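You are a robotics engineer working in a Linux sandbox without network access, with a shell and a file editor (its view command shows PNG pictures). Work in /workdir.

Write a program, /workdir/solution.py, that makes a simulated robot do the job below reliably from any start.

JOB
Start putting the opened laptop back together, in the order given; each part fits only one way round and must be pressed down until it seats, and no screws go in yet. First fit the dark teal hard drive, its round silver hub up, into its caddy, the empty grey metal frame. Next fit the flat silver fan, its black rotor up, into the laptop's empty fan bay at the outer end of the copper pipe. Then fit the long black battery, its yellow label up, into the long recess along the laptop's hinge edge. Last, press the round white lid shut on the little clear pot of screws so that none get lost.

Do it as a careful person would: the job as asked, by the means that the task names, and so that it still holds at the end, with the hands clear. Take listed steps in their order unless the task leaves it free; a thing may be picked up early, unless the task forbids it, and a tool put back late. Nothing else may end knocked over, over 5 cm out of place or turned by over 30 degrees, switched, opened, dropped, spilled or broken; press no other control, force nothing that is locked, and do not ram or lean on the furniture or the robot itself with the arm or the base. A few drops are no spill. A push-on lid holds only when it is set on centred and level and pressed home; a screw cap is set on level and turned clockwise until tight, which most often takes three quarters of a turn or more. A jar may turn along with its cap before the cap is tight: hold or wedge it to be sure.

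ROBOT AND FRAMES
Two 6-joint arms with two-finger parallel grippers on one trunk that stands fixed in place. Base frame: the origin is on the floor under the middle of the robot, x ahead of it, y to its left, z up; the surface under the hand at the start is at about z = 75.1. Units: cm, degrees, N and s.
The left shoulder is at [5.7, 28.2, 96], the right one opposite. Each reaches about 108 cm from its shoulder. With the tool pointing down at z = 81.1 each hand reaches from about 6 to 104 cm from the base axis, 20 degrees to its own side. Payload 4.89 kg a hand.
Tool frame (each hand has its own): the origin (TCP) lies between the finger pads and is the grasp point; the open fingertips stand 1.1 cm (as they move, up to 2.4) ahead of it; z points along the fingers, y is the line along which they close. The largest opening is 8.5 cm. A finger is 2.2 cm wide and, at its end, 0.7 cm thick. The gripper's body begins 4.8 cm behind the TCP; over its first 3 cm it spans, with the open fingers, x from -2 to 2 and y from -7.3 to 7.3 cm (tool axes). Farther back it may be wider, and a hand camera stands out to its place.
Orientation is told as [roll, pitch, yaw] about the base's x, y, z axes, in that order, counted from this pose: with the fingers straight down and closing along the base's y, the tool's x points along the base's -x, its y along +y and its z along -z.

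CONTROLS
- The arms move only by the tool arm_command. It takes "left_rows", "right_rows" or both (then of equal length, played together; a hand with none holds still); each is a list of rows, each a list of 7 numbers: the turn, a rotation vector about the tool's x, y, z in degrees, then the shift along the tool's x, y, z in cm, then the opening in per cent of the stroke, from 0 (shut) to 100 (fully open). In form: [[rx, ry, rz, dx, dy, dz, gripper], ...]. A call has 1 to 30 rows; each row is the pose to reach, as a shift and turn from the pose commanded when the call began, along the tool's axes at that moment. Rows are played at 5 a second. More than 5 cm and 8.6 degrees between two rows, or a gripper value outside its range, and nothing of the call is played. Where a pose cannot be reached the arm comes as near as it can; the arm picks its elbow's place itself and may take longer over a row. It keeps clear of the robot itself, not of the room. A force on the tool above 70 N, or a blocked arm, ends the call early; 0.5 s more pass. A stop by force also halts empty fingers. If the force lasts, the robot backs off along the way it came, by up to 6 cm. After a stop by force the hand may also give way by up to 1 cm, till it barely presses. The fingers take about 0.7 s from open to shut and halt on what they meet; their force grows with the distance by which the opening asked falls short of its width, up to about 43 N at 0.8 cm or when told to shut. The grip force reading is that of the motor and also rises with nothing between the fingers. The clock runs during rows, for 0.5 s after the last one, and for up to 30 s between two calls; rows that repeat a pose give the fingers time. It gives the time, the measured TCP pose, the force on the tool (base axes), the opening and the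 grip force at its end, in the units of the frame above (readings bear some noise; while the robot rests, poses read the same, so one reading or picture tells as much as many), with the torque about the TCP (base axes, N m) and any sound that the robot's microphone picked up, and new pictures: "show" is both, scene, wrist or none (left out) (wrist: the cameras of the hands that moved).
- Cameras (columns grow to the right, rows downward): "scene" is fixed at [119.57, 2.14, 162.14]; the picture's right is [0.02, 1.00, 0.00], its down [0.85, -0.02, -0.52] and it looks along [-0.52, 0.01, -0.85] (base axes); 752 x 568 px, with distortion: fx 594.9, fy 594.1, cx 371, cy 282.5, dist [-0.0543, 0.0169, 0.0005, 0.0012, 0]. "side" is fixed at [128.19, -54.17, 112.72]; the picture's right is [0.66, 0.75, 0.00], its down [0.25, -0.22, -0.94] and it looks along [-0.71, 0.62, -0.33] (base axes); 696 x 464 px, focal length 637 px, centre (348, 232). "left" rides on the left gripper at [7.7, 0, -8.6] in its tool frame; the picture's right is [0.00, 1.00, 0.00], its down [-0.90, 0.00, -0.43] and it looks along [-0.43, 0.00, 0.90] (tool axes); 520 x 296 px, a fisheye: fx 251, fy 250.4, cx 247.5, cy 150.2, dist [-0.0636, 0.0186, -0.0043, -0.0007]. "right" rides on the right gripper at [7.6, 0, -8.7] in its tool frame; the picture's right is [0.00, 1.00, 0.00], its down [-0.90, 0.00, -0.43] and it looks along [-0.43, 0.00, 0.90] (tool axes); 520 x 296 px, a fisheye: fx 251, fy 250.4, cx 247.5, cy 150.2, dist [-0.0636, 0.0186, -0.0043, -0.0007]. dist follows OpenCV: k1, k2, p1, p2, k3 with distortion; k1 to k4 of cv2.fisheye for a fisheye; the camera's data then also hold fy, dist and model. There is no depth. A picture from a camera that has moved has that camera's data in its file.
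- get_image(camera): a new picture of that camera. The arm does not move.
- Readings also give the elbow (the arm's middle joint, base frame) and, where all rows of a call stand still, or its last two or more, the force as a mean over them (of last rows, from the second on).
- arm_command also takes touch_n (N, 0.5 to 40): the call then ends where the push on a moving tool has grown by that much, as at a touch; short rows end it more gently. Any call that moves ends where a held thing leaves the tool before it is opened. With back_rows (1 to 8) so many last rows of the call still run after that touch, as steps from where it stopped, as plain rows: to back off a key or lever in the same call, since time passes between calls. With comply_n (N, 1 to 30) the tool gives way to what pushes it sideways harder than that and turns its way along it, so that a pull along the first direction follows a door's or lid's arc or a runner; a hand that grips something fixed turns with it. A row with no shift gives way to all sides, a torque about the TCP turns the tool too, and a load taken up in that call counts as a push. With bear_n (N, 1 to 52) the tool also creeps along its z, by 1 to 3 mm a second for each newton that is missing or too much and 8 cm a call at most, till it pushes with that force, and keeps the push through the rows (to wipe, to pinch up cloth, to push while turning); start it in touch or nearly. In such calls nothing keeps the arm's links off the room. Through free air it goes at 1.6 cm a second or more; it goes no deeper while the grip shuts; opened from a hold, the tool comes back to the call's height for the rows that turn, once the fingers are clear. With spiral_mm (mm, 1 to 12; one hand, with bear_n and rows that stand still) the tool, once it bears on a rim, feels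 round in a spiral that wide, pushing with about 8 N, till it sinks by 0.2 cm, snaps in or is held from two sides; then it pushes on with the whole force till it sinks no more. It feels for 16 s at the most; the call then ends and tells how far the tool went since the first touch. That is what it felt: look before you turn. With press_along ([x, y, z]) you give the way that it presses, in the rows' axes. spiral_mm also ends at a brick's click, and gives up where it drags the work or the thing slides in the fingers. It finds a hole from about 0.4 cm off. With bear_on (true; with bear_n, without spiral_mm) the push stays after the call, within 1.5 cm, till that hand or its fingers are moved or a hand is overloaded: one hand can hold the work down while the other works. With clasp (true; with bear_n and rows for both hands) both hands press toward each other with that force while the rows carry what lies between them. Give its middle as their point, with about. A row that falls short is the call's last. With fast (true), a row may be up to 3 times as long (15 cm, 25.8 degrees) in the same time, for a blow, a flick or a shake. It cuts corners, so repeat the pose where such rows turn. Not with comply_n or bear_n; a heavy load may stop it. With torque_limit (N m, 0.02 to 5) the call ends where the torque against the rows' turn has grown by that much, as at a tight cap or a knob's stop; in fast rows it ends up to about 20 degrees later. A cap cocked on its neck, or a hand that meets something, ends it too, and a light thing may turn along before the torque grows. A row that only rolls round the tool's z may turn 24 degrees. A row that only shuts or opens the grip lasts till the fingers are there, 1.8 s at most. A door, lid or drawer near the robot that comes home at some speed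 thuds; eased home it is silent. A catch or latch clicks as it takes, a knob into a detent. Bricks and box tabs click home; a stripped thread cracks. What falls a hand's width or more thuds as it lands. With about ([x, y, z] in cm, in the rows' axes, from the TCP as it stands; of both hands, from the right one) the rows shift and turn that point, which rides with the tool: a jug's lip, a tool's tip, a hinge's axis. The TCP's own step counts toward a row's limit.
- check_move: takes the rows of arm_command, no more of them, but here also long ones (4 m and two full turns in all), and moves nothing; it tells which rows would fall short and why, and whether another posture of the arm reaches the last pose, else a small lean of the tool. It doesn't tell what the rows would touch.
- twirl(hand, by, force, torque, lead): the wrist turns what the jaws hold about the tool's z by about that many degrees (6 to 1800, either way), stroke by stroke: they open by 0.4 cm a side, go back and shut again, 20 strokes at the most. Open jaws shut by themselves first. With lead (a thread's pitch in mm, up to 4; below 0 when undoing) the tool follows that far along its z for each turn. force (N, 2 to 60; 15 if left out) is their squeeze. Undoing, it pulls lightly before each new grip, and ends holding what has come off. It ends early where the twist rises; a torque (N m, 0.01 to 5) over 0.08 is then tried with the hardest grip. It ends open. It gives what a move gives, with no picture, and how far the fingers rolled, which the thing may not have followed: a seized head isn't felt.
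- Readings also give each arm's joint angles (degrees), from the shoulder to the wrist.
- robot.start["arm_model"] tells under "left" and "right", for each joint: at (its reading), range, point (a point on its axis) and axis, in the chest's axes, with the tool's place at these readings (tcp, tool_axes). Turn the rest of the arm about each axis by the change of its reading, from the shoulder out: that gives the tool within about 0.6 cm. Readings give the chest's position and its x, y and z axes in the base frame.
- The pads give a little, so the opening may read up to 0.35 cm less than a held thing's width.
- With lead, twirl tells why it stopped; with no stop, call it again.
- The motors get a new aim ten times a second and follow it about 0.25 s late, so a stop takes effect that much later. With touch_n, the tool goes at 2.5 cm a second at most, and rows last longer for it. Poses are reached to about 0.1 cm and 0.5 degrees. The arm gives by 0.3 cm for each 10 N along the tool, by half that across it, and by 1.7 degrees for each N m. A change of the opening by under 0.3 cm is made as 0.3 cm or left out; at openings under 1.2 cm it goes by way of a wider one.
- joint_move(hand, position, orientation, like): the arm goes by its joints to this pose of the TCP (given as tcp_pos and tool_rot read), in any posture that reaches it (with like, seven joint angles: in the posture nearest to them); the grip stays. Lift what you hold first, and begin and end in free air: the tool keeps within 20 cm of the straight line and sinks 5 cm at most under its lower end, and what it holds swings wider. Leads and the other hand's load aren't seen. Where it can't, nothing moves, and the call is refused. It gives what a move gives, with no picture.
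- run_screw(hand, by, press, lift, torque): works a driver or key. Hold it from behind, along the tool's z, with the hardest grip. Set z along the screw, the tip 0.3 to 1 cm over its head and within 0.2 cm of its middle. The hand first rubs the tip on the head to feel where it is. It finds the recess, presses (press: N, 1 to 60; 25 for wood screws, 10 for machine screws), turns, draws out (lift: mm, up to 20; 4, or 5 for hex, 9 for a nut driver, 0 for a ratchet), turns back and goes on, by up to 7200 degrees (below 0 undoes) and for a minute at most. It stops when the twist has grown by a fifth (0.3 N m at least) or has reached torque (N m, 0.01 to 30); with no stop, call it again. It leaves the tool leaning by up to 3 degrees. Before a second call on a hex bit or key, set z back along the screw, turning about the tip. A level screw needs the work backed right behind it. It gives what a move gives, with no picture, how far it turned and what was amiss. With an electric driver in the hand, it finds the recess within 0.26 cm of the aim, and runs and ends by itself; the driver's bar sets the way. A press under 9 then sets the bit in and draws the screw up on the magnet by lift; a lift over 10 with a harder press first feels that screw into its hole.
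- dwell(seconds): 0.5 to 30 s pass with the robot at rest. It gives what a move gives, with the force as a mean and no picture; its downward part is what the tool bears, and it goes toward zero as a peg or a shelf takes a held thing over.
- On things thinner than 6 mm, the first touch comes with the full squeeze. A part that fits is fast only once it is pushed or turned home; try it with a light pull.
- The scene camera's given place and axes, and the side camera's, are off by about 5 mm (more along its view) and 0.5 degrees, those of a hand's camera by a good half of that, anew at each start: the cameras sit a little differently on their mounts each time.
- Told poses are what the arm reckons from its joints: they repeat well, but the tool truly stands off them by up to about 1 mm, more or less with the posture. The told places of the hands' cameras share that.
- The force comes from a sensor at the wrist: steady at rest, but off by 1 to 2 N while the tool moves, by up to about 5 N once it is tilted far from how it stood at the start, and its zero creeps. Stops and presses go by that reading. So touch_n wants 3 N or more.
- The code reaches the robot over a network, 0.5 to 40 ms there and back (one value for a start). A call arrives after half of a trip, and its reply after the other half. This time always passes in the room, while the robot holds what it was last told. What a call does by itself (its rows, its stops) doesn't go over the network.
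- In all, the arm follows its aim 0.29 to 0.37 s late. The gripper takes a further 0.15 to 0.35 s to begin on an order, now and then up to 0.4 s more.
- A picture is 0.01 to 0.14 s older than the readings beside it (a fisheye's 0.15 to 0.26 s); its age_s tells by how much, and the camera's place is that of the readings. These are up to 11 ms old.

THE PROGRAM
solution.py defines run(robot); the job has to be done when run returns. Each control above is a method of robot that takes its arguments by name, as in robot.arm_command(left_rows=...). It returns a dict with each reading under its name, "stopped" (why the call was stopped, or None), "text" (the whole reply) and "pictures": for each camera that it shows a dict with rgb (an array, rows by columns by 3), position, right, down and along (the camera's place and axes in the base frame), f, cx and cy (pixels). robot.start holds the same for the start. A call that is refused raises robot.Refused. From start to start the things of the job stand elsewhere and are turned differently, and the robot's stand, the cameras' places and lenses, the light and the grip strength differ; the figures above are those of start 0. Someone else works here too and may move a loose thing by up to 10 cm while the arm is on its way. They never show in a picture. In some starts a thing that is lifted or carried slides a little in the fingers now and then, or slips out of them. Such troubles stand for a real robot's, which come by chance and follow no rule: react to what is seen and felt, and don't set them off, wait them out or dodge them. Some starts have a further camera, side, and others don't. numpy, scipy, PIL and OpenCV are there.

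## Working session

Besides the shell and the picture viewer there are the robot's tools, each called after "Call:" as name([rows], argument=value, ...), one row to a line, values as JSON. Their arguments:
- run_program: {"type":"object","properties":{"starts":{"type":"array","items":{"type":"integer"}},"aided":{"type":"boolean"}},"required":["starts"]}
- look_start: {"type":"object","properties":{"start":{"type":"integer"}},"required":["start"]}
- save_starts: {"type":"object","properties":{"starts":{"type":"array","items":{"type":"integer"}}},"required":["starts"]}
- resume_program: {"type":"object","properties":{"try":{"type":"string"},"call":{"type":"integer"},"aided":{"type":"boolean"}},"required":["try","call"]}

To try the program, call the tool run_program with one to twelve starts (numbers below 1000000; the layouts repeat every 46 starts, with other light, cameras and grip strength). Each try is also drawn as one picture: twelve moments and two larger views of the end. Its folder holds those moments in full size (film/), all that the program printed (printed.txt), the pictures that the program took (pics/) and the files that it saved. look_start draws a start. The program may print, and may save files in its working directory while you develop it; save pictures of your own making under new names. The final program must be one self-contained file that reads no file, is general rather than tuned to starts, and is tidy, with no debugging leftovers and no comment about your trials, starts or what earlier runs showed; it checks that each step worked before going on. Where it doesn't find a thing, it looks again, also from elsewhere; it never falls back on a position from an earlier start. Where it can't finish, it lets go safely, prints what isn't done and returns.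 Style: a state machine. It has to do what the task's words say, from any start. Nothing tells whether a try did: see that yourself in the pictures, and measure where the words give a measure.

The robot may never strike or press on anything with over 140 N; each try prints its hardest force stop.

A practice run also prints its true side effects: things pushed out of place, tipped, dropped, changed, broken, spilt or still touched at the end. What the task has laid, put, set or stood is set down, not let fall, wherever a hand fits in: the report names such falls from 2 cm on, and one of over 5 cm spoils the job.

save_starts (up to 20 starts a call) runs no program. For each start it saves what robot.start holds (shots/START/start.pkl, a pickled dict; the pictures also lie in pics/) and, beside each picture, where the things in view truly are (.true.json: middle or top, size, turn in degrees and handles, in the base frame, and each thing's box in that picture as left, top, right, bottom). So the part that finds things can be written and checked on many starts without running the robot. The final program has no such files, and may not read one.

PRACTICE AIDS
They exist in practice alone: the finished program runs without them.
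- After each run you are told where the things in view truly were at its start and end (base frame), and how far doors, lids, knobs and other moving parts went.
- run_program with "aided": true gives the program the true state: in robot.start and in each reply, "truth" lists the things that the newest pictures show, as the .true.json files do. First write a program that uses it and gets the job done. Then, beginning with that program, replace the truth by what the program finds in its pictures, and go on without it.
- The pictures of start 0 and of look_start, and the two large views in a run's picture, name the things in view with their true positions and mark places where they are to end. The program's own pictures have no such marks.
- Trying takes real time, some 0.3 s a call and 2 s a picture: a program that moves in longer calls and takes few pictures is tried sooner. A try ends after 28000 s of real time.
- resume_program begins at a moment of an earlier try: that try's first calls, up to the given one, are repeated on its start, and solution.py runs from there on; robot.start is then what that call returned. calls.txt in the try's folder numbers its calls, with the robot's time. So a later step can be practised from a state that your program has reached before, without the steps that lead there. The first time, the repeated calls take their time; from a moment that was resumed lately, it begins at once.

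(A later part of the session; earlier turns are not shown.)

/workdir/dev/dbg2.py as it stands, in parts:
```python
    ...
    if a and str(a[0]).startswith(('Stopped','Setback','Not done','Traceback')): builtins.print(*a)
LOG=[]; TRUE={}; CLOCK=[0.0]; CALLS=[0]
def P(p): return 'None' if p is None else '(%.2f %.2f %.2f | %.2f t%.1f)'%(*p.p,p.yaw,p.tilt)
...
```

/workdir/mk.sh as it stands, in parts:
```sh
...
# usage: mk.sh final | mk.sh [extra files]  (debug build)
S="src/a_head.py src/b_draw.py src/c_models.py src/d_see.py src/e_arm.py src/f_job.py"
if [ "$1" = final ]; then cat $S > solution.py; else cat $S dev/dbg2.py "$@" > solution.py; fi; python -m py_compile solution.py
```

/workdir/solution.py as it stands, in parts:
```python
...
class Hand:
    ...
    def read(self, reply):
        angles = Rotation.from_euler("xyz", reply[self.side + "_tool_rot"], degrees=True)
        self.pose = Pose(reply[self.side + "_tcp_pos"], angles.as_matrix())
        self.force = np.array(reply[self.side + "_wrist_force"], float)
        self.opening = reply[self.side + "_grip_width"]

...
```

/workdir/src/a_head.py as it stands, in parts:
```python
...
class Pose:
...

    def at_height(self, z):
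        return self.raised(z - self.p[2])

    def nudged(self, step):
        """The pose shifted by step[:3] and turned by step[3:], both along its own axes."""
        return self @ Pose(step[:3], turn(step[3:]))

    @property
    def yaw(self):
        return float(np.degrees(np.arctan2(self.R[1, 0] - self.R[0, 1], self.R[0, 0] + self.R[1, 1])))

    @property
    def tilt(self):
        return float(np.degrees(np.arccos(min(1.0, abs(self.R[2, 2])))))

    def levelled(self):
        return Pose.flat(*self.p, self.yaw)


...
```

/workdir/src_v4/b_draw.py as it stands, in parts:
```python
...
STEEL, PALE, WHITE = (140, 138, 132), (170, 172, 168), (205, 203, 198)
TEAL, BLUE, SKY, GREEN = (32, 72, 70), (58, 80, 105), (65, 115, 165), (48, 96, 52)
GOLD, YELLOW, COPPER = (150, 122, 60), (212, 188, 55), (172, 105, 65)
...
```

```bash
cd /workdir && sed -n 330,610p src/f_job.py
```

```text
                                          [part.yaw + yaw for yaw in (0, 90, 180, -90)], travel)
        self.use(hand)
        hand.order = step.span
        hand.fly(start.raised(1.5))
        if self.confirm(step.part, hand.look(), may_hide=True) and hand.feel_down(start.raised(-0.6)):
            if travel.any() and not self.ear.snapped:
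                hand.move(hand.aim.raised(-0.2), step=0.1)
                hand.move(hand.aim.moved(1.3 * travel), step=0.1, rest=1)
            hand.push(step.force)
        hand.rise(2.5)
        return self.find

    def review(self):
        """A part of a finished step was heard to come out: go over those steps again."""
        if self.ear.snapped:
            self.finished.append(self.step)
        self.todo, self.reviews = list(STEPS), self.reviews + 1
        if self.reviews > 5:
            raise Stuck("the parts keep coming out of their seats")
        return self.next_step

    def next_step(self):
        """Begin the first step that is still to do."""
        self.tries.clear()
        self.failures.clear()
        self.home, self.ear.snapped, self.ear.loosened = None, False, False
        return self.find if self.todo else self.finish

    def recover(self):
        """Set down what is held and begin the step afresh; the third setback ends the job."""
        self.setbacks += 1
        if self.held is not None:
            with suppress(Slipped, self.robot.Refused):
                self.put_aside()
            self.let_go()
        self.tries.clear()
        self.failures.clear()
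        if self.setbacks >= 3:
            return self.finish
        return self.survey if self.hand.mount is None else self.find

    def finish(self):
        """Take the hand clear and tell what is left undone."""
        with suppress(Stuck, self.robot.Refused):
            self.hand.park()
        for step in self.todo:
            print("Not done:", step.words)

    # -------------------------------------------------------------- finding things

    def overviews(self):
        """Wide pictures of the table: from the scene camera with the arms out of its way, then from a hand."""
        for hand in self.hands:
            if hand is self.hand or hand.mount is None:
                hand.park()
        reply = self.robot.get_image(camera="scene")
        self.ear.listen(reply)
        yield View(reply["pictures"]["scene"])
        for spot in product((78.0, 54.0), (15.0, -15.0)):
            pose = self.hand.viewpoint(np.r_[spot, TABLE_Z], 30.0)
            if pose is not None:
                yield self.hand.look_from(pose)

    def guesses(self, drawing):
        if drawing in self.poses:
            yield self.poses[drawing]
        for _ in range(2):
            for view in self.overviews():
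                found = search(drawing, view, TABLE_AREA, TABLE_Z)
                yield from (pose for likeness, pose in found if likeness > 0.75 * found[0][0])

    def locate(self, drawing):
        examine = self.examine_laptop if drawing is LAPTOP else self.examine
        if not any(examine(drawing, guess) for guess in self.guesses(drawing)):
            raise Stuck(f"the {drawing.name} is nowhere to be seen")

    def examine(self, drawing, guess):
        """Look at a guessed place from close by; tells whether the thing was found there."""
        step = self.step
        for _ in range(3):
            hands = [hand for hand in (self.hand, *self.hands) if hand.viewpoint(guess.p)]
            if not hands:
                break
            self.use(hands[0])
            view = self.hand.look_from(self.hand.viewpoint(guess.p))
            guesses = [guess]
            if drawing is step.holder:
                view.screens = [(step.part, self.poses[step.part])]
            if drawing is CADDY:        # with the drive lying in it, too little shows for a search
                guesses += [self.under() @ Pose.flat(x, 0.0) for x in (0.0, 1.2, -1.2, 2.4, -2.4)]
            by_pot = drawing is LID and POT in self.poses and apart(guess, self.poses[POT]) < 20.0
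            if by_pot:
                guesses += [self.poses[POT] @ Pose.flat(0.0, 0.0, 0.0, yaw) @ LEANING for yaw in range(0, 360, 20)]
            sighting = recognise(drawing, view, guesses, loose=drawing is step.part)
            if sighting is None or (drawing is LID and not by_pot and sighting.pose.p[2] > TABLE_Z + 0.4):
                break           # a wider disc on the table looks like a lid that lies higher
            if apart(sighting.pose, guess) < 3.0:
                self.poses[drawing], self.views[drawing] = sighting.pose, view
                return True
            guess = sighting.pose
        return False

    def examine_laptop(self, drawing, guess):
        """The same from three sides, which also tells how the hand's camera sits on its mount."""
        spots = (((4, 0, 0), -85), ((8, 2, 0), 0), ((0, 3, 0), 85))
        poses = [self.hand.viewpoint(guess(spot), 17.0, swing) for spot, swing in spots]
        if not all(poses):
            return False
        views = [self.hand.look_from(pose) for pose in poses]
        area = [(centre - 4.0, centre + 4.0) for centre in guess.p[:2]]
        guesses = [guess] + [pose for view in views for _, pose in search(drawing, view, area, TABLE_Z, 1)]
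        mount = np.zeros(6) if self.hand.mount is None else self.hand.mount
        for pose in guesses:
            sighting = fit_drawing(drawing, pose, views, reaches=(20, 14, 8, 5, 3, 2, 2), mount=mount)
            if sighting.fit > 0.6:
                self.poses[drawing], self.hand.mount = sighting.pose, sighting.mount
                return True
        return False

    def confirm(self, drawing, view, play=LYING, may_hide=False):
        """Measure a thing anew near its known pose; tells whether it is still there."""
        sighting = fit_drawing(drawing, self.poses[drawing], [view], play, (8, 4, 2, 2))
        if sighting.fit > GOOD_FIT:
            self.poses[drawing] = sighting.pose
        return sighting.fit > GOOD_FIT or (may_hide and sighting.shown * len(drawing.points) < 20)

    # -------------------------------------------------------------- planning

    def seated(self):
        """Where the part belongs. A round part keeps the yaw that it has."""
        seated = self.poses[self.step.holder] @ self.step.seat
        return Pose.flat(*seated.p, self.poses[self.step.part].yaw) if self.step.part.round else seated

    def under(self):
        """Where the holder would be if the part were seated in it."""
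        return (self.poses[self.step.part] @ self.step.seat.inverse()).levelled().at_height(TABLE_Z)

    def entry(self):
        return self.seated() @ Pose.flat(*self.step.entry)

    def grips(self, any_hold=False):
        yaws, leans = ((range(0, 360, 20), (0,)) if self.step.part.round else
                       ((0, 180), (0, 5, -5, 10, -10, 15, -15) if self.step.part is DRIVE else (0,)))
        holds = self.step.holds if any_hold else self.step.holds[:1]
        return [Grip(*choice) for choice in product(self.hands, holds, yaws, leans)]

    def relay(self, taking, fitting):
        """A grip, and a bare place to which it brings the part, from where another grip can go on."""
        drawing, part = self.step.part, self.poses[self.step.part]
        middle = self.hand.viewpoint((part.p + self.seated().p) / 2 * [0.9, 1, 1], 32.0)
        views = list(self.views.values()) + ([self.hand.look_from(middle)] if middle else [])
        floorplan = Floorplan(views, self.poses, drawing)
        places = [Pose.flat(*part.p[:2] + (x, y), TABLE_Z, part.yaw + yaw)
                  for x, y, yaw in product(range(-20, 21, 2), range(-34, 35, 2), (0, 25, -25, 50, -50, 90, -90))]

        def cost(place):
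            return (apart(place, part) / 15 + abs(wrap(place.yaw - part.yaw)) / 100
                    - min(3.5, floorplan.clearance(place(np.r_[drawing.rim, drawing.rim / 2]))))

        for place in sorted(places, key=cost):
            for grip in taking:
                if grip.spare(place) > 1.0:
                    if any(other.spare(place) > 1.5 and other.room(place, floorplan) > 0.5 for other in fitting):
                        return grip, place
                    break
        raise Stuck(f"there is no place to hand the {drawing.name} on")

    def shortest_slide(self, drawing):
        """The least shift of the part or its holder after which a grip has reach and room, or None."""
        step, pose, grips = self.step, self.poses[drawing], self.grips()
        floorplan = Floorplan(self.views.values(), self.poses, drawing)
        wanted = min(0.5, floorplan.clearance(pose(drawing.rim)) - 0.1)
        angles = (90, -90) if drawing is CADDY else range(0, 360, 20)

        def merit(shift):
            moved = pose.moved(shift)
            if floorplan.clearance(moved(drawing.rim)) < wanted:
                return -np.inf
            if drawing is step.holder:
                return max(grip.spare(moved @ step.seat) for grip in grips)
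            return max(min(grip.spare(moved) - 1.0, grip.room(moved, floorplan) - 0.3) for grip in grips)

        for distance in np.arange(1.5, 12.1, 0.5) if drawing is not LAPTOP else ():
            shift = max((along(pose.yaw + angle) * distance for angle in angles), key=merit)
            if merit(shift) > 0.4:
                return shift
        return None

    def fingertip_pose(self, spot, opening, yaws, travel):
        """The most upright way for a hand to set its fingertips on a spot and move them by travel."""
        for lean in (0, 8, 15, 22, 30):
            poses = [tips_at(spot, yaw, lean, opening) for yaw in yaws]
            for hand in (self.hand, *self.hands):
                usable = [pose for pose in poses
                          if min(hand.spare(pose.raised(2.0)), hand.spare(pose.moved(travel))) > 1.0]
                if usable:
                    return hand, min(usable, key=lambda pose: abs(hand.posture(pose)[2]))
        raise Stuck(f"the {self.step.part.name} or its place is out of reach")

    # -------------------------------------------------------------- handling

    def use(self, hand):
        """Change hands; a camera that is used for the first time is checked against the laptop."""
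        if hand is not self.hand:
            self.hand.park()
            self.hand = hand
            if hand.mount is None:
                self.locate(LAPTOP)

    def check_hold(self):
        self.poses[self.step.part] = self.hand.pose @ self.held
        if self.hand.opening < self.grip.hold.width - 0.35:
            raise Slipped

    def haul(self, place, step=2.5):
        """Carry the held part to a pose, a short stretch at a time."""
        goal = place @ self.held.inverse()
        for _ in range(3):
            poses = self.hand.path(goal, step)
            poses += poses[-1:] * 3
            for first in range(0, len(poses), 8):
                stopped = self.hand.play(poses[first:first + 8])
                if stopped:
                    self.hand.play([self.hand.aim] * 3)
                self.check_hold()
                if stopped:
                    break
            else:
                return

    def square_caddy(self, goal):
        """Dip one edge of the drive between the rails and push the light caddy square with it.

        Gives the hand's goal for the caddy's new place.
        """
        hand, entry = self.hand, goal @ self.held

        def dipped(side, angle, shift):
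            edge = Pose.flat(0.0, side * self.grip.hold.width / 2)
            dip = Pose([0.0, side * shift, 0.0], turn([-side * angle, 0.0, 0.0]))
            return entry @ edge @ dip @ (self.held @ edge).inverse()

        side = max((1, -1), key=lambda side: hand.spare(dipped(side, 4.0, 0.0)))
        start = dipped(side, 4.0, -0.25)
        hand.settle(start.raised(1.5))
        unloaded = hand.force[2]
        hand.feel_down(start.raised(-0.35), stage=0.35)
        height = hand.pose.p[2] - start.p[2] + 0.1 + 0.04 * np.clip(hand.force[2] - unloaded, 0.0, 3.0)
        hand.settle(start.raised(height))       # a fingertip that still touched a rail would drag the caddy
        hand.steer(dipped(side, 4.0, 0.3).raised(height), 0.1, rest=1)
        hand.steer(dipped(side, 0.0, 0.45).raised(height), 0.15, rest=1)
        self.poses[CADDY] = self.poses[CADDY] @ Pose.flat(0.0, side * 0.4)
        return dipped(side, 0.0, 0.42)

    def look_at_held(self):
        """Measure how the part sits in the fingers; gives the view, in which it hides what lies under it."""
        part, view = self.step.part, self.hand.look()
        self.check_hold()
        sighting = fit_drawing(part, self.poses[part], [view], HELD)
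        play = HELD if part.round else SLID         # an arc alone does not tell how far away it is
        slid = max((fit_drawing(part, self.hand.pose @ Pose.flat(x, 0) @ self.held, [view], play, (16, 10, 6, 3, 2))
                    for x in (0.0, -1.0, 1.0)), key=lambda other: other.fit)
        if slid.fit > sighting.fit + 0.08:
            sighting = slid
        if sighting.fit > GOOD_FIT:
            self.poses[part] = sighting.pose
        self.held = self.hand.pose.inverse() @ self.poses[part]
        view.screens = [(part, self.poses[part])]
        return view


def run(robot):
    Job(robot).run()
```

```bash
cd /workdir && python - <<'E'
import re
p='src/b_draw.py'; s=open(p).read()
s=s.replace("TEAL, BLUE, SKY, GREEN = (32, 72, 70), (58, 80, 105), (65, 115, 165), (48, 96, 52)","TEAL, BLUE, GREEN = (32, 72, 70), (58, 80, 105), (48, 96, 52)")
open(p,'w').write(s)
p='src/a_head.py'; s=open(p).read()
s=s.replace('''    @property
    def tilt(self):
        return float(np.degrees(np.arccos(min(1.0, abs(self.R[2, 2])))))

''','')
open(p,'w').write(s)
p='src/d_see.py'; s=open(p).read()
s="\n"+s
open(p,'w').write(s)
p='dev/dbg2.py'; s=open(p).read()
s=s.replace("LOG=[]; TRUE={}","Pose.tilt=property(lambda self: float(np.degrees(np.arccos(min(1.0, abs(self.R[2, 2]))))))\nLOG=[]; TRUE={}",1)
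open(p,'w').write(s)
E
grep -n "SKY\|\.tilt" src/*.py; ./mk.sh final; sed -n 1,20p solution.py; python -m pyflakes solution.py 2>&1 | head; python -m pycodestyle --max-line-length=120 solution.py 2>&1 | head
```

```text
"""Put the hard drive, the fan and the battery back in place and shut the pot of screws.

Every thing is known by a small drawing of its top side. A drawing is searched for in a
picture, then fitted to the picture's edges, which gives the thing's pose. A state machine
takes each part round the same states:

    find -> judge -> plan -> pick -> carry -> lower -> let_go -> find
              |        |       |
              |        |       +-> put_aside (to take it another way) -> let_go
              |        +-> slide (into reach, or clear of a neighbour) -> find
              +-> press -> find
              +-> next_step, once the part was heard to snap and is seen in its seat

Units are cm, degrees and N; poses are in the robot's base frame.
"""
import re
from collections import Counter
from contextlib import suppress
from dataclasses import dataclass
from functools import cached_property
python3.13: No module named pyflakes
python3.13: No module named pycodestyle
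```

Call:
run_program(starts=[138,139,140,141,142,143,144,145,146,147,148,149])

```text
start 138: the program ran to its end; ended at 373 s after 257 calls; force stops 0; side effects: none; picture: runs/044_start138/film.png
truly, at the start (base frame, cm): drive caddy middle [94.7, 3.3, 75.4], turned -9.0 degrees; opened laptop middle [54.1, 14.6, 76.5], turned 91.0 degrees; screw pot middle [60.3, -9.0, 76.1], turned -90.0 degrees; solid state drive middle [75.5, -33.0, 75.4], turned -98.0 degrees; screw pot lid middle [57.0, -18.0, 75.4], turned -90.0 degrees; hard drive middle [79.0, 18.0, 75.4], turned 0.0 degrees; toothbrush middle [54.9, -8.3, 75.8], turned 23.0 degrees; steel parts dish middle [90.0, 33.0, 76.6], turned -90.0 degrees; 8 GB memory module middle [82.0, -40.0, 75.2], turned -78.0 degrees; laptop battery middle [68.6, 11.4, 75.5], turned -90.0 degrees; copper heat sink middle [56.4, 3.5, 76.6], turned 91.0 degrees; laptop screen lid middle [54.0, 14.6, 75.3], turned to -0.0 degrees (shut 0.0, open 130.0); fan rotor middle [91.0, 16.0, 75.4], turned to 0.0 degrees (shut 0.0, open 360.0); wireless card middle [56.9, 9.9, 76.7], turned 91.0 degrees; laptop fan middle [91.6, 15.8, 75.4], turned -90.0 degrees; laptop charging plug middle [96.5, -28.9, 75.5], turned 0.0 degrees
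truly, at the end (base frame, cm): drive caddy middle [94.8, 3.7, 75.4], turned -8.0 degrees; opened laptop middle [54.0, 14.6, 76.5], turned 91.0 degrees; screw pot middle [60.4, -9.0, 76.1], turned -90.0 degrees; laptop screen lid middle [53.9, 14.6, 75.3], turned to -0.0 degrees (shut 0.0, open 130.0); solid state drive middle [75.5, -33.0, 75.4], turned -98.0 degrees
truly, parts that move: laptop screen lid turns from 0 (shut) to 130 (open) degrees: -0 at the start, -0 to -0 on the way, -0 at the end; fan rotor turns from 0 (shut) to 360 (open) degrees: 0 at the start, -7.7 to 0 on the way, -7.6 at the end

start 139: the program ran to its end; ended at 384 s after 266 calls; force stops 0; side effects: none; picture: runs/044_start139/film.png
truly, at the start (base frame, cm): drive caddy middle [87.8, -0.8, 75.4], turned 87.0 degrees; opened laptop middle [54.6, 8.3, 76.5], turned -89.0 degrees; screw pot middle [65.3, -14.0, 76.1], turned -90.0 degrees; 4 GB memory module middle [60.9, 16.2, 76.6], turned -89.0 degrees; screw pot lid middle [62.0, -23.0, 75.4], turned -90.0 degrees; solid state drive middle [80.5, -38.0, 75.4], turned -98.0 degrees; hard drive middle [84.0, 13.0, 75.4], turned 0.0 degrees; copper heat sink middle [52.3, 19.5, 76.6], turned -89.0 degrees; laptop battery middle [73.6, 6.4, 75.5], turned -90.0 degrees; wireless card middle [51.8, 13.1, 76.7], turned -89.0 degrees; toothbrush middle [59.9, -13.3, 75.8], turned 23.0 degrees; laptop screen lid middle [54.7, 8.3, 75.3], turned to -0.0 degrees (shut 0.0, open 130.0); steel parts dish middle [95.0, 28.0, 76.6], turned -90.0 degrees; 8 GB memory module middle [87.0, -45.0, 75.2], turned -78.0 degrees; fan rotor middle [96.0, 11.0, 75.4], turned to 0.0 degrees (shut 0.0, open 360.0);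 laptop fan middle [96.6, 10.8, 75.4], turned -90.0 degrees
truly, at the end (base frame, cm): drive caddy middle [87.4, -0.6, 75.4], turned 87.0 degrees; opened laptop middle [54.6, 8.3, 76.5], turned -89.0 degrees; screw pot middle [65.4, -13.9, 76.1], turned -90.0 degrees; copper heat sink middle [52.3, 19.5, 76.6], turned -89.0 degrees; laptop fan middle [49.2, 19.4, 76.5], turned -88.0 degrees; fan rotor middle [48.6, 19.5, 76.5], turned to -0.0 degrees (shut 0.0, open 360.0); wireless card middle [51.8, 13.1, 76.7], turned -89.0 degrees
truly, parts that move: laptop screen lid turns from 0 (shut) to 130 (open) degrees: -0 at the start, -0 to -0 on the way, -0 at the end; fan rotor turns from 0 (shut) to 360 (open) degrees: 0 at the start, 0 to 0 on the way, -0 at the end

start 140: the program ran to its end; ended at 481 s after 321 calls; force stops 0; side effects: none; picture: runs/044_start140/film.png
truly, at the start (base frame, cm): drive caddy middle [81.5, 9.5, 75.4], turned 156.0 degrees; opened laptop middle [49.6, 18.3, 76.5], turned -89.0 degrees; screw pot middle [60.3, -4.0, 76.1], turned -90.0 degrees; solid state drive middle [75.5, -28.0, 75.4], turned -98.0 degrees; screw pot lid middle [57.0, -13.0, 75.4], turned -90.0 degrees; 8 GB memory module middle [82.0, -35.0, 75.2], turned -78.0 degrees; toothbrush middle [54.9, -3.3, 75.8], turned 23.0 degrees; 4 GB memory module middle [55.9, 26.2, 76.6], turned -89.0 degrees; copper heat sink middle [47.3, 29.5, 76.6], turned -89.0 degrees; steel parts dish middle [90.0, 38.0, 76.6], turned -90.0 degrees; hard drive middle [79.0, 23.0, 75.4], turned 0.0 degrees; laptop battery middle [68.6, 16.4, 75.5], turned -90.0 degrees; wireless card middle [46.8, 23.1, 76.7], turned -89.0 degrees; laptop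 charging plug middle [96.5, -23.9, 75.5], turned 0.0 degrees; laptop screen lid middle [49.7, 18.3, 75.3], turned to -0.0 degrees (shut 0.0, open 130.0); fan rotor middle [91.0, 21.0, 75.4], turned to 0.0 degrees (shut 0.0, open 360.0)
truly, at the end (base frame, cm): drive caddy middle [81.2, 9.0, 75.4], turned 156.0 degrees; opened laptop middle [49.6, 18.3, 76.5], turned -89.0 degrees; screw pot middle [60.3, -4.0, 76.1], turned -90.0 degrees; copper heat sink middle [47.3, 29.4, 76.6], turned -89.0 degrees; laptop fan middle [44.1, 29.3, 76.5], turned -88.0 degrees; fan rotor middle [43.5, 29.5, 76.5], turned to -0.8 degrees (shut 0.0, open 360.0); wireless card middle [46.7, 23.0, 76.7], turned -89.0 degrees; 4 GB memory module middle [55.8, 26.2, 76.6], turned -89.0 degrees; laptop battery middle [38.9, 17.4, 76.6], turned -89.0 degrees; laptop screen lid middle [49.7, 18.3, 75.3], turned to -0.0 degrees (shut 0.0, open 130.0); laptop charger cord middle [74.3, -67.2, 77.6]
truly, parts that move: laptop screen lid turns from 0 (shut) to 130 (open) degrees: -0 at the start, -0 to -0 on the way, -0 at the end; fan rotor turns from 0 (shut) to 360 (open) degrees: 0 at the start, -0.9 to 0 on the way, -0.8 at the end

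start 141: the program ran to its end; ended at 451 s after 306 calls; force stops 0; side effects: none; picture: runs/044_start141/film.png
truly, at the start (base frame, cm): drive caddy middle [90.4, -3.8, 75.4], turned -155.0 degrees; opened laptop middle [54.6, 18.3, 76.5], turned -89.0 degrees; screw pot middle [65.3, -4.0, 76.1], turned -90.0 degrees; screw pot lid middle [62.0, -13.0, 75.4], turned -90.0 degrees; 4 GB memory module middle [60.9, 26.2, 76.6], turned -89.0 degrees; toothbrush middle [59.9, -3.3, 75.8], turned 23.0 degrees; copper heat sink middle [52.3, 29.5, 76.6], turned -89.0 degrees; solid state drive middle [80.5, -28.0, 75.4], turned -98.0 degrees; wireless card middle [51.8, 23.1, 76.7], turned -89.0 degrees; wireless card screw middle [50.3, 23.0, 76.6], turned -89.0 degrees; laptop screen lid middle [54.7, 18.3, 75.3], turned to -0.0 degrees (shut 0.0, open 130.0); laptop battery middle [73.6, 16.4, 75.5], turned -90.0 degrees; 8 GB memory module middle [87.0, -35.0, 75.2], turned -78.0 degrees; hard drive middle [84.0, 23.0, 75.4], turned 0.0 degrees; steel parts dish middle [95.0, 38.0, 76.6], turned -90.0 degrees; laptop charging plug middle [101.5, -23.9, 75.5], turned 0.0 degrees
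truly, at the end (base frame, cm): drive caddy middle [90.5, -4.4, 75.4], turned -155.0 degrees; opened laptop middle [54.6, 18.3, 76.5], turned -89.0 degrees; screw pot middle [65.3, -4.1, 76.1], turned -89.0 degrees; copper heat sink middle [52.3, 29.4, 76.6], turned -89.0 degrees; laptop fan middle [49.2, 29.3, 76.5], turned -89.0 degrees; fan rotor middle [48.6, 29.5, 76.5], turned to -0.1 degrees (shut 0.0, open 360.0); wireless card middle [51.8, 23.0, 76.7], turned -89.0 degrees; 4 GB memory module middle [60.9, 26.2, 76.6], turned -89.0 degrees; laptop battery middle [44.0, 17.4, 76.6], turned -89.0 degrees; laptop screen lid middle [54.7, 18.3, 75.3], turned to -0.0 degrees (shut 0.0, open 130.0)
truly, parts that move: laptop screen lid turns from 0 (shut) to 130 (open) degrees: -0 at the start, -0 to -0 on the way, -0 at the end; fan rotor turns from 0 (shut) to 360 (open) degrees: 0 at the start, -0.1 to 0 on the way, -0.1 at the end

start 142: the program ran to its end; ended at 613 s after 388 calls; force stops 0; side effects: none; picture: runs/044_start142/film.png
truly, at the start (base frame, cm): drive caddy middle [99.8, -17.0, 75.4], turned -75.0 degrees; opened laptop middle [54.6, 13.3, 76.5], turned -89.0 degrees; screw pot middle [65.3, -9.0, 76.1], turned -90.0 degrees; screw pot lid middle [62.0, -18.0, 75.4], turned -90.0 degrees; solid state drive middle [80.5, -33.0, 75.4], turned -98.0 degrees; wireless card middle [51.8, 18.1, 76.7], turned -89.0 degrees; toothbrush middle [59.9, -8.3, 75.8], turned 23.0 degrees; copper heat sink middle [52.3, 24.5, 76.6], turned -89.0 degrees; 4 GB memory module middle [60.9, 21.2, 76.6], turned -89.0 degrees; laptop screen lid middle [54.7, 13.3, 75.3], turned to -0.0 degrees (shut 0.0, open 130.0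); 8 GB memory module middle [87.0, -40.0, 75.2], turned -78.0 degrees; laptop battery middle [73.6, 11.4, 75.5], turned -90.0 degrees; laptop charging plug middle [101.5, -28.9, 75.5], turned 0.0 degrees; hard drive middle [84.0, 18.0, 75.4], turned 0.0 degrees
truly, at the end (base frame, cm): drive caddy middle [92.9, -19.0, 75.4], turned -74.0 degrees; opened laptop middle [54.6, 13.3, 76.5], turned -89.0 degrees; screw pot middle [65.4, -8.9, 76.1], turned -89.0 degrees; copper heat sink middle [52.3, 24.4, 76.6], turned -89.0 degrees; laptop fan middle [49.1, 24.3, 76.5], turned -89.0 degrees; fan rotor middle [48.5, 24.5, 76.5], turned to 0.0 degrees (shut 0.0, open 360.0); wireless card middle [51.8, 18.0, 76.7], turned -89.0 degrees; 4 GB memory module middle [60.8, 21.2, 76.6], turned -89.0 degrees; laptop battery middle [43.9, 12.4, 76.6], turned -89.0 degrees
truly, parts that move: laptop screen lid turns from 0 (shut) to 130 (open) degrees: -0 at the start, -0 to -0 on the way, -0 at the end; fan rotor turns from 0 (shut) to 360 (open) degrees: 0 at the start, 0 to 0.1 on the way, 0 at the end

start 143: the program ran to its end; ended at 481 s after 318 calls; force stops 0; side effects: none; picture: runs/044_start143/film.png
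truly, at the start (base frame, cm): drive caddy middle [80.4, -14.6, 75.4], turned 89.0 degrees; opened laptop middle [54.6, 13.3, 76.5], turned -89.0 degrees; screw pot middle [65.3, -9.0, 76.1], turned -90.0 degrees; screw pot lid middle [62.0, -18.0, 75.4], turned -90.0 degrees; toothbrush middle [59.9, -8.3, 75.8], turned 23.0 degrees; copper heat sink middle [52.3, 24.5, 76.6], turned -89.0 degrees; 4 GB memory module middle [60.9, 21.2, 76.6], turned -89.0 degrees; wireless card middle [51.8, 18.1, 76.7], turned -89.0 degrees; laptop screen lid middle [54.7, 13.3, 75.3], turned to -0.0 degrees (shut 0.0, open 130.0); solid state drive middle [80.5, -33.0, 75.4], turned -98.0 degrees; laptop battery middle [73.6, 11.4, 75.5], turned -90.0 degrees; hard drive middle [84.0, 18.0, 75.4], turned 0.0 degrees; 8 GB memory module middle [87.0, -40.0, 75.2], turned -78.0 degrees
truly, at the end (base frame, cm): drive caddy middle [80.0, -14.4, 75.4], turned 89.0 degrees; opened laptop middle [54.6, 13.4, 76.5], turned -89.0 degrees; screw pot middle [65.4, -9.0, 76.1], turned -90.0 degrees; copper heat sink middle [52.3, 24.5, 76.6], turned -89.0 degrees; laptop fan middle [49.2, 24.4, 76.5], turned -89.0 degrees; fan rotor middle [48.6, 24.6, 76.5], turned to 0.1 degrees (shut 0.0, open 360.0); wireless card middle [51.8, 18.1, 76.7], turned -89.0 degrees; 4 GB memory module middle [60.9, 21.3, 76.6], turned -89.0 degrees; laptop battery middle [43.9, 12.6, 76.6], turned -89.0 degrees
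truly, parts that move: laptop screen lid turns from 0 (shut) to 130 (open) degrees: -0 at the start, -0 to -0 on the way, -0 at the end; fan rotor turns from 0 (shut) to 360 (open) degrees: 0 at the start, 0 to 0.1 on the way, 0.1 at the end

start 144: the program ran to its end; ended at 380 s after 251 calls; force stops 0; side effects: none; picture: runs/044_start144/film.png
truly, at the start (base frame, cm): drive caddy middle [82.9, -3.6, 75.4], turned -165.0 degrees; opened laptop middle [49.6, 13.3, 76.5], turned -89.0 degrees; screw pot middle [60.3, -9.0, 76.1], turned -90.0 degrees; screw pot lid middle [57.0, -18.0, 75.4], turned -90.0 degrees; toothbrush middle [54.9, -8.3, 75.8], turned 23.0 degrees; 4 GB memory module middle [55.9, 21.2, 76.6], turned -89.0 degrees; solid state drive middle [75.5, -33.0, 75.4], turned -98.0 degrees; steel parts dish middle [90.0, 33.0, 76.6], turned -90.0 degrees; hard drive middle [79.0, 18.0, 75.4], turned 0.0 degrees; copper heat sink middle [47.3, 24.5, 76.6], turned -89.0 degrees; laptop battery middle [68.6, 11.4, 75.5], turned -90.0 degrees; wireless card middle [46.8, 18.1, 76.7], turned -89.0 degrees; wireless card screw middle [45.3, 18.0, 76.6], turned -89.0 degrees; 8 GB memory module middle [82.0, -40.0, 75.2], turned -78.0 degrees; laptop screen lid middle [49.7, 13.3, 75.3], turned to -0.0 degrees (shut 0.0, open 130.0); fan rotor middle [91.0, 16.0, 75.4], turned to 0.0 degrees (shut 0.0, open 360.0)
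truly, at the end (base frame, cm): drive caddy middle [82.6, -3.3, 75.4], turned -166.0 degrees; opened laptop middle [49.6, 13.3, 76.5], turned -89.0 degrees; screw pot middle [60.4, -8.9, 76.1], turned -90.0 degrees; copper heat sink middle [47.3, 24.5, 76.6], turned -89.0 degrees; laptop fan middle [44.2, 24.3, 76.5], turned -89.0 degrees; fan rotor middle [43.6, 24.5, 76.5], turned to 0.0 degrees (shut 0.0, open 360.0); 4 GB memory module middle [55.9, 21.2, 76.6], turned -89.0 degrees; wireless card middle [46.8, 18.1, 76.7], turned -89.0 degrees; laptop battery middle [39.0, 12.5, 76.6], turned -89.0 degrees; laptop screen lid middle [49.7, 13.3, 75.3], turned to -0.0 degrees (shut 0.0, open 130.0); solid state drive middle [75.5, -33.0, 75.4], turned -98.0 degrees
truly, parts that move: laptop screen lid turns from 0 (shut) to 130 (open) degrees: -0 at the start, -0 to -0 on the way, -0 at the end; fan rotor turns from 0 (shut) to 360 (open) degrees: 0 at the start, 0 to 0 on the way, 0 at the end

start 145: the program ran to its end; ended at 523 s after 337 calls; force stops 2, the hardest at 70 N; side effects: none; picture: runs/044_start145/film.png
truly, at the start (base frame, cm): drive caddy middle [78.7, -18.1, 75.4], turned -126.0 degrees; opened laptop middle [44.6, 8.3, 76.5], turned -89.0 degrees; screw pot middle [55.3, -14.0, 76.1], turned -90.0 degrees; 4 GB memory module middle [50.9, 16.2, 76.6], turned -89.0 degrees; laptop battery middle [63.6, 6.4, 75.5], turned -90.0 degrees; hard drive middle [74.0, 13.0, 75.4], turned 0.0 degrees; solid state drive middle [70.5, -38.0, 75.4], turned -98.0 degrees; copper heat sink middle [42.3, 19.5, 76.6], turned -89.0 degrees; 8 GB memory module middle [77.0, -45.0, 75.2], turned -78.0 degrees;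 wireless card middle [41.8, 13.1, 76.7], turned -89.0 degrees; laptop screen lid middle [44.7, 8.3, 75.3], turned to -0.0 degrees (shut 0.0, open 130.0); wireless card screw middle [40.3, 13.0, 76.6], turned -89.0 degrees; steel parts dish middle [85.0, 28.0, 76.6], turned -90.0 degrees; fan rotor middle [86.0, 11.0, 75.4], turned to 0.0 degrees (shut 0.0, open 360.0); laptop charging plug middle [91.5, -33.9, 75.5], turned 0.0 degrees; laptop fan middle [86.6, 10.8, 75.4], turned -90.0 degrees
truly, at the end (base frame, cm): drive caddy middle [79.2, -18.5, 75.4], turned -125.0 degrees; opened laptop middle [44.6, 8.4, 76.5], turned -89.0 degrees; screw pot middle [55.4, -13.9, 76.1], turned -90.0 degrees; copper heat sink middle [42.3, 19.6, 76.6], turned -89.0 degrees; laptop fan middle [39.2, 19.4, 76.5], turned -89.0 degrees; fan rotor middle [38.6, 19.6, 76.5], turned to 0.0 degrees (shut 0.0, open 360.0); solid state drive middle [70.5, -38.0, 75.4], turned -98.0 degrees; 4 GB memory module middle [50.8, 16.3, 76.6], turned -89.0 degrees; 8 GB memory module middle [77.0, -45.0, 75.2], turned -78.0 degrees; wireless card middle [41.8, 13.2, 76.7], turned -89.0 degrees; laptop charger cord middle [69.3, -77.2, 77.6]; screw pot lid middle [55.4, -13.9, 77.1], turned -94.0 degrees
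truly, parts that move: laptop screen lid turns from 0 (shut) to 130 (open) degrees: -0 at the start, -0 to -0 on the way, -0 at the end; fan rotor turns from 0 (shut) to 360 (open) degrees: 0 at the start, 0 to 0 on the way, 0 at the end; erase button slides from 0 (shut) to 2 (open) mm: -0 at the start, -0 to -0 on the way, -0 at the end

start 146: the program ran to its end; ended at 340 s after 229 calls; force stops 0; side effects: none; picture: runs/044_start146/film.png
truly, at the start (base frame, cm): drive caddy middle [69.7, -18.3, 75.4], turned 105.0 degrees; opened laptop middle [44.6, 13.3, 76.5], turned -89.0 degrees; screw pot middle [55.3, -9.0, 76.1], turned -90.0 degrees; 4 GB memory module middle [50.9, 21.2, 76.6], turned -89.0 degrees; copper heat sink middle [42.3, 24.5, 76.6], turned -89.0 degrees; wireless card middle [41.8, 18.1, 76.7], turned -89.0 degrees; screw pot lid middle [52.0, -18.0, 75.4], turned -90.0 degrees; toothbrush middle [49.9, -8.3, 75.8], turned 23.0 degrees; laptop screen lid middle [44.7, 13.3, 75.3], turned to -0.0 degrees (shut 0.0, open 130.0); laptop battery middle [63.6, 11.4, 75.5], turned -90.0 degrees; hard drive middle [74.0, 18.0, 75.4], turned 0.0 degrees; caddy screw middle [85.0, 31.0, 76.3], turned -90.0 degrees; caddy screw middle [85.0, 35.0, 76.3], turned -90.0 degrees; steel parts dish middle [85.0, 33.0, 76.6], turned -90.0 degrees; solid state drive middle [70.5, -33.0, 75.4], turned -98.0 degrees; caddy screw middle [87.0, 33.0, 76.3], turned -90.0 degrees
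truly, at the end (base frame, cm): drive caddy middle [69.2, -18.2, 75.4], turned 105.0 degrees; opened laptop middle [44.6, 13.4, 76.5], turned -89.0 degrees; screw pot middle [55.3, -8.9, 76.1], turned -90.0 degrees; copper heat sink middle [42.3, 24.5, 76.6], turned -89.0 degrees; laptop fan middle [39.2, 24.4, 76.5], turned -89.0 degrees; fan rotor middle [38.6, 24.6, 76.5], turned to 0.1 degrees (shut 0.0, open 360.0); 4 GB memory module middle [50.9, 21.3, 76.6], turned -89.0 degrees; wireless card middle [41.8, 18.1, 76.7], turned -89.0 degrees; solid state drive middle [70.5, -33.0, 75.4], turned -98.0 degrees; laptop charger cord middle [69.3, -72.2, 77.6]; 8 GB memory module middle [77.0, -40.0, 75.2], turned -78.0 degrees; laptop screen lid middle [44.7, 13.4, 75.3], turned to -0.0 degrees (shut 0.0, open 130.0); laptop battery middle [33.9, 12.6, 76.6], turned -89.0 degrees
truly, parts that move: laptop screen lid turns from 0 (shut) to 130 (open) degrees: -0 at the start, -0 to -0 on the way, -0 at the end; fan rotor turns from 0 (shut) to 360 (open) degrees: 0 at the start, 0 to 0.1 on the way, 0.1 at the end

start 147: the program ran to its end; ended at 567 s after 390 calls; force stops 0; side effects: none; picture: runs/044_start147/film.png
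truly, at the start (base frame, cm): drive caddy middle [79.4, -14.8, 75.4], turned -120.0 degrees; opened laptop middle [44.6, 13.3, 76.5], turned -89.0 degrees; screw pot middle [55.3, -9.0, 76.1], turned -90.0 degrees; screw pot lid middle [52.0, -18.0, 75.4], turned -90.0 degrees; solid state drive middle [70.5, -33.0, 75.4], turned -98.0 degrees; toothbrush middle [49.9, -8.3, 75.8], turned 23.0 degrees; 4 GB memory module middle [50.9, 21.2, 76.6], turned -89.0 degrees; 8 GB memory module middle [77.0, -40.0, 75.2], turned -78.0 degrees; copper heat sink middle [42.3, 24.5, 76.6], turned -89.0 degrees; wireless card middle [41.8, 18.1, 76.7], turned -89.0 degrees; laptop screen lid middle [44.7, 13.3, 75.3], turned to -0.0 degrees (shut 0.0, open 130.0); laptop battery middle [63.6, 11.4, 75.5], turned -90.0 degrees; laptop charging plug middle [91.5, -28.9, 75.5], turned 0.0 degrees; hard drive middle [74.0, 18.0, 75.4], turned 0.0 degrees; steel parts dish middle [85.0, 33.0, 76.6], turned -90.0 degrees
truly, at the end (base frame, cm): drive caddy middle [78.5, -14.4, 75.4], turned -119.0 degrees; opened laptop middle [44.6, 13.3, 76.5], turned -89.0 degrees; screw pot middle [55.3, -9.0, 76.1], turned -90.0 degrees; copper heat sink middle [42.3, 24.4, 76.6], turned -89.0 degrees; laptop fan middle [39.1, 24.3, 76.5], turned -89.0 degrees; fan rotor middle [38.6, 24.5, 76.5], turned to -0.1 degrees (shut 0.0, open 360.0); 4 GB memory module middle [50.8, 21.2, 76.6], turned -89.0 degrees; wireless card middle [41.8, 18.0, 76.7], turned -89.0 degrees; solid state drive middle [70.5, -33.0, 75.4], turned -98.0 degrees; laptop charger cord middle [69.3, -72.2, 77.6]; 8 GB memory module middle [77.0, -40.0, 75.2], turned -78.0 degrees; laptop screen lid middle [44.7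, 13.3, 75.3], turned to -0.0 degrees (shut 0.0, open 130.0); laptop battery middle [33.9, 12.4, 76.6], turned -89.0 degrees
truly, parts that move: laptop screen lid turns from 0 (shut) to 130 (open) degrees: -0 at the start, -0 to -0 on the way, -0 at the end; fan rotor turns from 0 (shut) to 360 (open) degrees: 0 at the start, -0.1 to 0 on the way, -0.1 at the end

start 148: the program ran to its end; ended at 401 s after 270 calls; force stops 0; side effects: none; picture: runs/044_start148/film.png
truly, at the start (base frame, cm): drive caddy middle [78.8, -19.5, 75.4], turned 22.0 degrees; opened laptop middle [49.6, 8.4, 76.5], turned -89.0 degrees; screw pot middle [60.3, -14.0, 76.1], turned -90.0 degrees; solid state drive middle [75.5, -38.0, 75.4], turned -98.0 degrees; 8 GB memory module middle [82.0, -45.0, 75.2], turned -78.0 degrees; screw pot lid middle [57.0, -23.0, 75.4], turned -90.0 degrees; 4 GB memory module middle [55.9, 16.3, 76.6], turned -89.0 degrees; laptop battery middle [68.6, 6.4, 75.5], turned -90.0 degrees; hard drive middle [79.0, 13.0, 75.4], turned 0.0 degrees; wireless card middle [46.8, 13.1, 76.7], turned -89.0 degrees; copper heat sink middle [47.3, 19.5, 76.6], turned -89.0 degrees; laptop screen lid middle [49.7, 8.4, 75.3], turned to -0.0 degrees (shut 0.0, open 130.0); toothbrush middle [54.9, -13.3, 75.8], turned 23.0 degrees; laptop charging plug middle [96.5, -33.9, 75.5], turned 0.0 degrees; steel parts dish middle [90.0, 28.0, 76.6], turned -90.0 degrees; fan rotor middle [91.0, 11.0, 75.4], turned to 0.0 degrees (shut 0.0, open 360.0)
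truly, at the end (base frame, cm): drive caddy middle [78.7, -19.0, 75.4], turned 23.0 degrees; opened laptop middle [49.6, 8.4, 76.5], turned -89.0 degrees; screw pot middle [60.4, -14.0, 76.1], turned -90.0 degrees; copper heat sink middle [47.3, 19.5, 76.6], turned -89.0 degrees; laptop fan middle [44.2, 19.4, 76.5], turned -89.0 degrees; fan rotor middle [43.6, 19.5, 76.5], turned to -0.3 degrees (shut 0.0, open 360.0); 4 GB memory module middle [55.8, 16.3, 76.6], turned -89.0 degrees; solid state drive middle [75.5, -38.0, 75.4], turned -98.0 degrees; wireless card middle [46.8, 13.1, 76.7], turned -89.0 degrees
truly, parts that move: laptop screen lid turns from 0 (shut) to 130 (open) degrees: -0 at the start, -0 to -0 on the way, -0 at the end; fan rotor turns from 0 (shut) to 360 (open) degrees: 0 at the start, -0.3 to 0.1 on the way, -0.3 at the end

start 149: the program ran to its end; ended at 1046 s after 714 calls; force stops 0; side effects: none; picture: runs/044_start149/film.png
truly, at the start (base frame, cm): drive caddy middle [91.0, 3.7, 75.4], turned -103.0 degrees; opened laptop middle [44.6, 13.3, 76.5], turned -89.0 degrees; screw pot middle [55.3, -9.0, 76.1], turned -90.0 degrees; hard drive middle [74.0, 18.0, 75.4], turned 0.0 degrees; solid state drive middle [70.5, -33.0, 75.4], turned -98.0 degrees; screw pot lid middle [52.0, -18.0, 75.4], turned -90.0 degrees; 4 GB memory module middle [50.9, 21.2, 76.6], turned -89.0 degrees; steel parts dish middle [85.0, 33.0, 76.6], turned -90.0 degrees; laptop battery middle [63.6, 11.4, 75.5], turned -90.0 degrees; heat sink screw middle [45.4, 24.3, 76.7], turned -89.0 degrees; toothbrush middle [49.9, -8.3, 75.8], turned 23.0 degrees; heat sink screw middle [45.3, 19.2, 76.7], turned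 -89.0 degrees; 8 GB memory module middle [77.0, -40.0, 75.2], turned -78.0 degrees; fan rotor middle [86.0, 16.0, 75.4], turned to 0.0 degrees (shut 0.0, open 360.0); copper heat sink middle [42.3, 24.5, 76.6], turned -89.0 degrees; laptop fan middle [86.6, 15.8, 75.4], turned -90.0 degrees
truly, at the end (base frame, cm): drive caddy middle [90.0, 3.2, 75.4], turned -103.0 degrees; opened laptop middle [44.6, 13.3, 76.5], turned -89.0 degrees; screw pot middle [55.3, -9.0, 76.1], turned -90.0 degrees; copper heat sink middle [42.3, 24.5, 76.6], turned -89.0 degrees; 4 GB memory module middle [50.9, 21.2, 76.6], turned -89.0 degrees; wireless card middle [41.8, 18.1, 76.7], turned -89.0 degrees; solid state drive middle [70.5, -33.0, 75.4], turned -98.0 degrees; screw pot lid middle [52.0, -18.0, 75.4], turned -90.0 degrees; laptop charger cord middle [69.3, -72.2, 77.6]; 8 GB memory module middle [77.0, -40.0, 75.2], turned -78.0 degrees; laptop screen lid middle [44.7, 13.3, 75.3], turned to -0.0 degrees (shut 0.0, open 130.0)
truly, parts that move: fan rotor turns from 0 (shut) to 360 (open) degrees: 0 at the start, 0 to 0 on the way, 0 at the end; laptop screen lid turns from 0 (shut) to 130 (open) degrees: -0 at the start, -0 to -0 on the way, -0 at the end
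Setback: too many tries to slide the hard drive
Setback: too many tries to slide the hard drive
Setback: too many tries to slide the hard drive
Not done: fit the hard drive into its caddy
Not done: fit the fan into its bay
Not done: fit the battery into its recess
Not done: press the lid shut on the pot of screws
```

View /workdir/runs/044_start149/film.png

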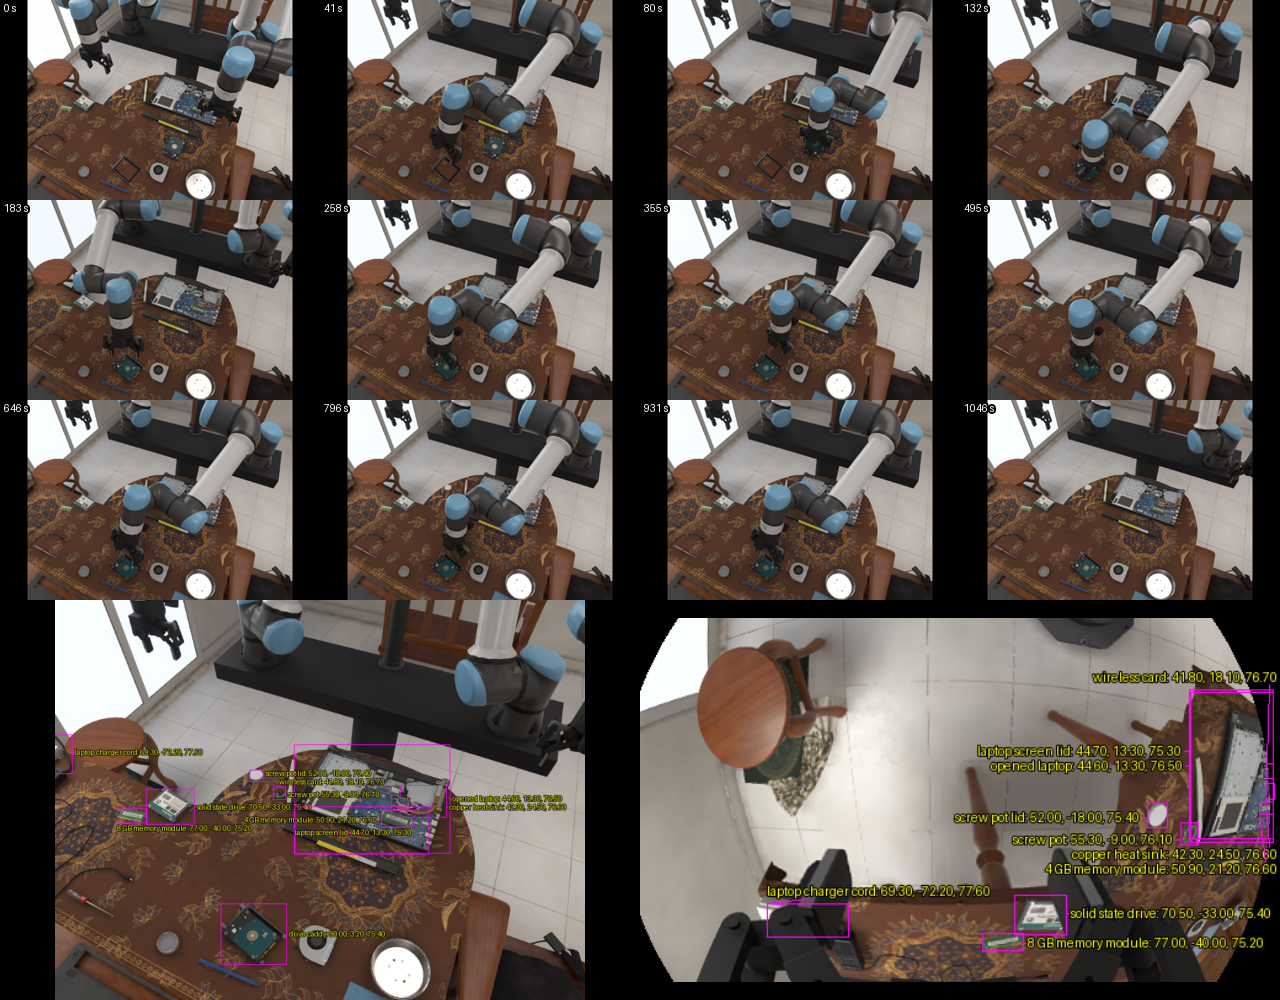

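```bash
cd /workdir; ls runs/044_start149 runs/044_start149/pics | head -40; ls runs/044_start149/pics | wc -l; head -c 3000 runs/044_start149/calls.txt
```

```text
runs/044_start149:
calls.txt
film
film.png
pics
printed.txt
solution.py

runs/044_start149/pics:
000_left.json
000_left.png
000_right.json
000_right.png
000_scene.json
000_scene.png
000_side.json
000_side.png
006_scene.json
006_scene.png
010_left.json
010_left.png
014_left.json
014_left.png
017_left.json
017_left.png
021_left.json
021_left.png
025_left.json
025_left.png
028_left.json
028_left.png
038_left.json
038_left.png
042_left.json
042_left.png
046_left.json
046_left.png
053_left.json
053_left.png
055_left.json
324
1 2.9 s arm_command
2 4.1 s arm_command
3 7.2 s arm_command
4 8.4 s arm_command
5 8.4 s get_image
6 21.6 s arm_command
7 22.8 s arm_command
8 22.8 s get_image
9 25.8 s arm_command
10 27.1 s arm_command
11 27.1 s get_image
12 29.7 s arm_command
13 31.0 s arm_command
14 31.0 s get_image
15 35.4 s arm_command
16 36.7 s arm_command
17 36.7 s get_image
18 39.7 s arm_command
19 41.0 s arm_command
20 41.0 s get_image
21 43.2 s arm_command
22 44.6 s arm_command
23 44.6 s get_image
24 48.5 s arm_command
25 49.7 s arm_command
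26 53.2 s arm_command
27 54.4 s arm_command
28 55.9 s arm_command
29 57.8 s arm_command
30 59.0 s arm_command
31 59.0 s get_image
32 61.9 s arm_command
33 63.2 s arm_command
34 63.2 s get_image
35 65.8 s arm_command
36 67.3 s arm_command
37 67.3 s get_image
38 68.3 s arm_command
39 72.0 s arm_command
40 73.2 s arm_command
41 74.5 s arm_command
42 75.7 s arm_command
43 75.7 s get_image
44 78.0 s arm_command
45 78.0 s get_image
46 79.9 s arm_command
47 79.9 s get_image
48 82.2 s arm_command
49 84.4 s arm_command
50 85.3 s arm_command
51 85.3 s get_image
52 87.6 s arm_command
53 88.6 s arm_command
54 90.5 s arm_command
55 92.7 s arm_command
56 93.9 s arm_command
57 96.8 s arm_command
58 98.0 s arm_command
59 98.0 s get_image
60 99.8 s arm_command
61 101.0 s arm_command
62 101.0 s get_image
63 104.3 s arm_command
64 105.8 s arm_command
65 105.8 s get_image
66 106.9 s arm_command
67 109.3 s arm_command
68 111.4 s arm_command
69 112.6 s arm_command
70 114.1 s arm_command
71 117.2 s arm_command
72 118.4 s arm_command
73 118.4 s get_image
74 120.1 s arm_command
75 121.3 s arm_command
76 121.3 s get_image
77 124.9 s arm_command
78 126.3 s arm_command
79 126.3 s get_image
80 127.4 s arm_command
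81 129.9 s arm_command
82 132.2 s arm_command
83 133.4 s arm_command
84 134.9 s arm_command
85 137.9 s arm_command
86 139.2 s arm_command
87 139.2 s get_image
88 140.9 s arm_command
89 142.1 s arm_command
90 142.1 s get_image
91 147.3 s arm_command
92 148.7 s arm_command
93 149.9 s arm_command
94 154.8 s arm_command
95 156.1 s arm_command
96 157.3 s arm_command
97 157.3 s get_image
98 160.4 s arm_command
99 161.6 s arm_command
100 161.6 s get_image
101 164.5 s arm_command
102 165.7 s arm_command
103 165.7 s get_image
104 171.0 s arm_command
105 172.5 s arm_command
106 172.5 s get_image
107 173.5 s arm_command
108 176.1 s arm_command
109 178.2 s arm_command
110 179.4 s arm_command
111 180.9 s arm_command
112 183.1 s arm_command
113 184.4 s arm_command
114 184.4 s get_image
115 186.1 s arm_command
116 187.3 s arm_command
117 187.3 s get_image
118 192.5 s arm_command
119 194.1 s arm_command
120 195.4 s arm_command
121 200.0 s arm_command
122 201.4 s arm_command
123 202.7 s arm_command
124 202.7 s get_image
125 206.8 s arm_command
126 208.0 s arm_command
127 210.1 s arm_command
128 211.3 s arm_command
129 212.8 s arm_command
130 213.6 s arm_command
131 214.9 s arm_command
132 214.9 s get_image
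133 216.7 s arm_command
134 217.9 s arm_command
135 217.9 s get_i
```

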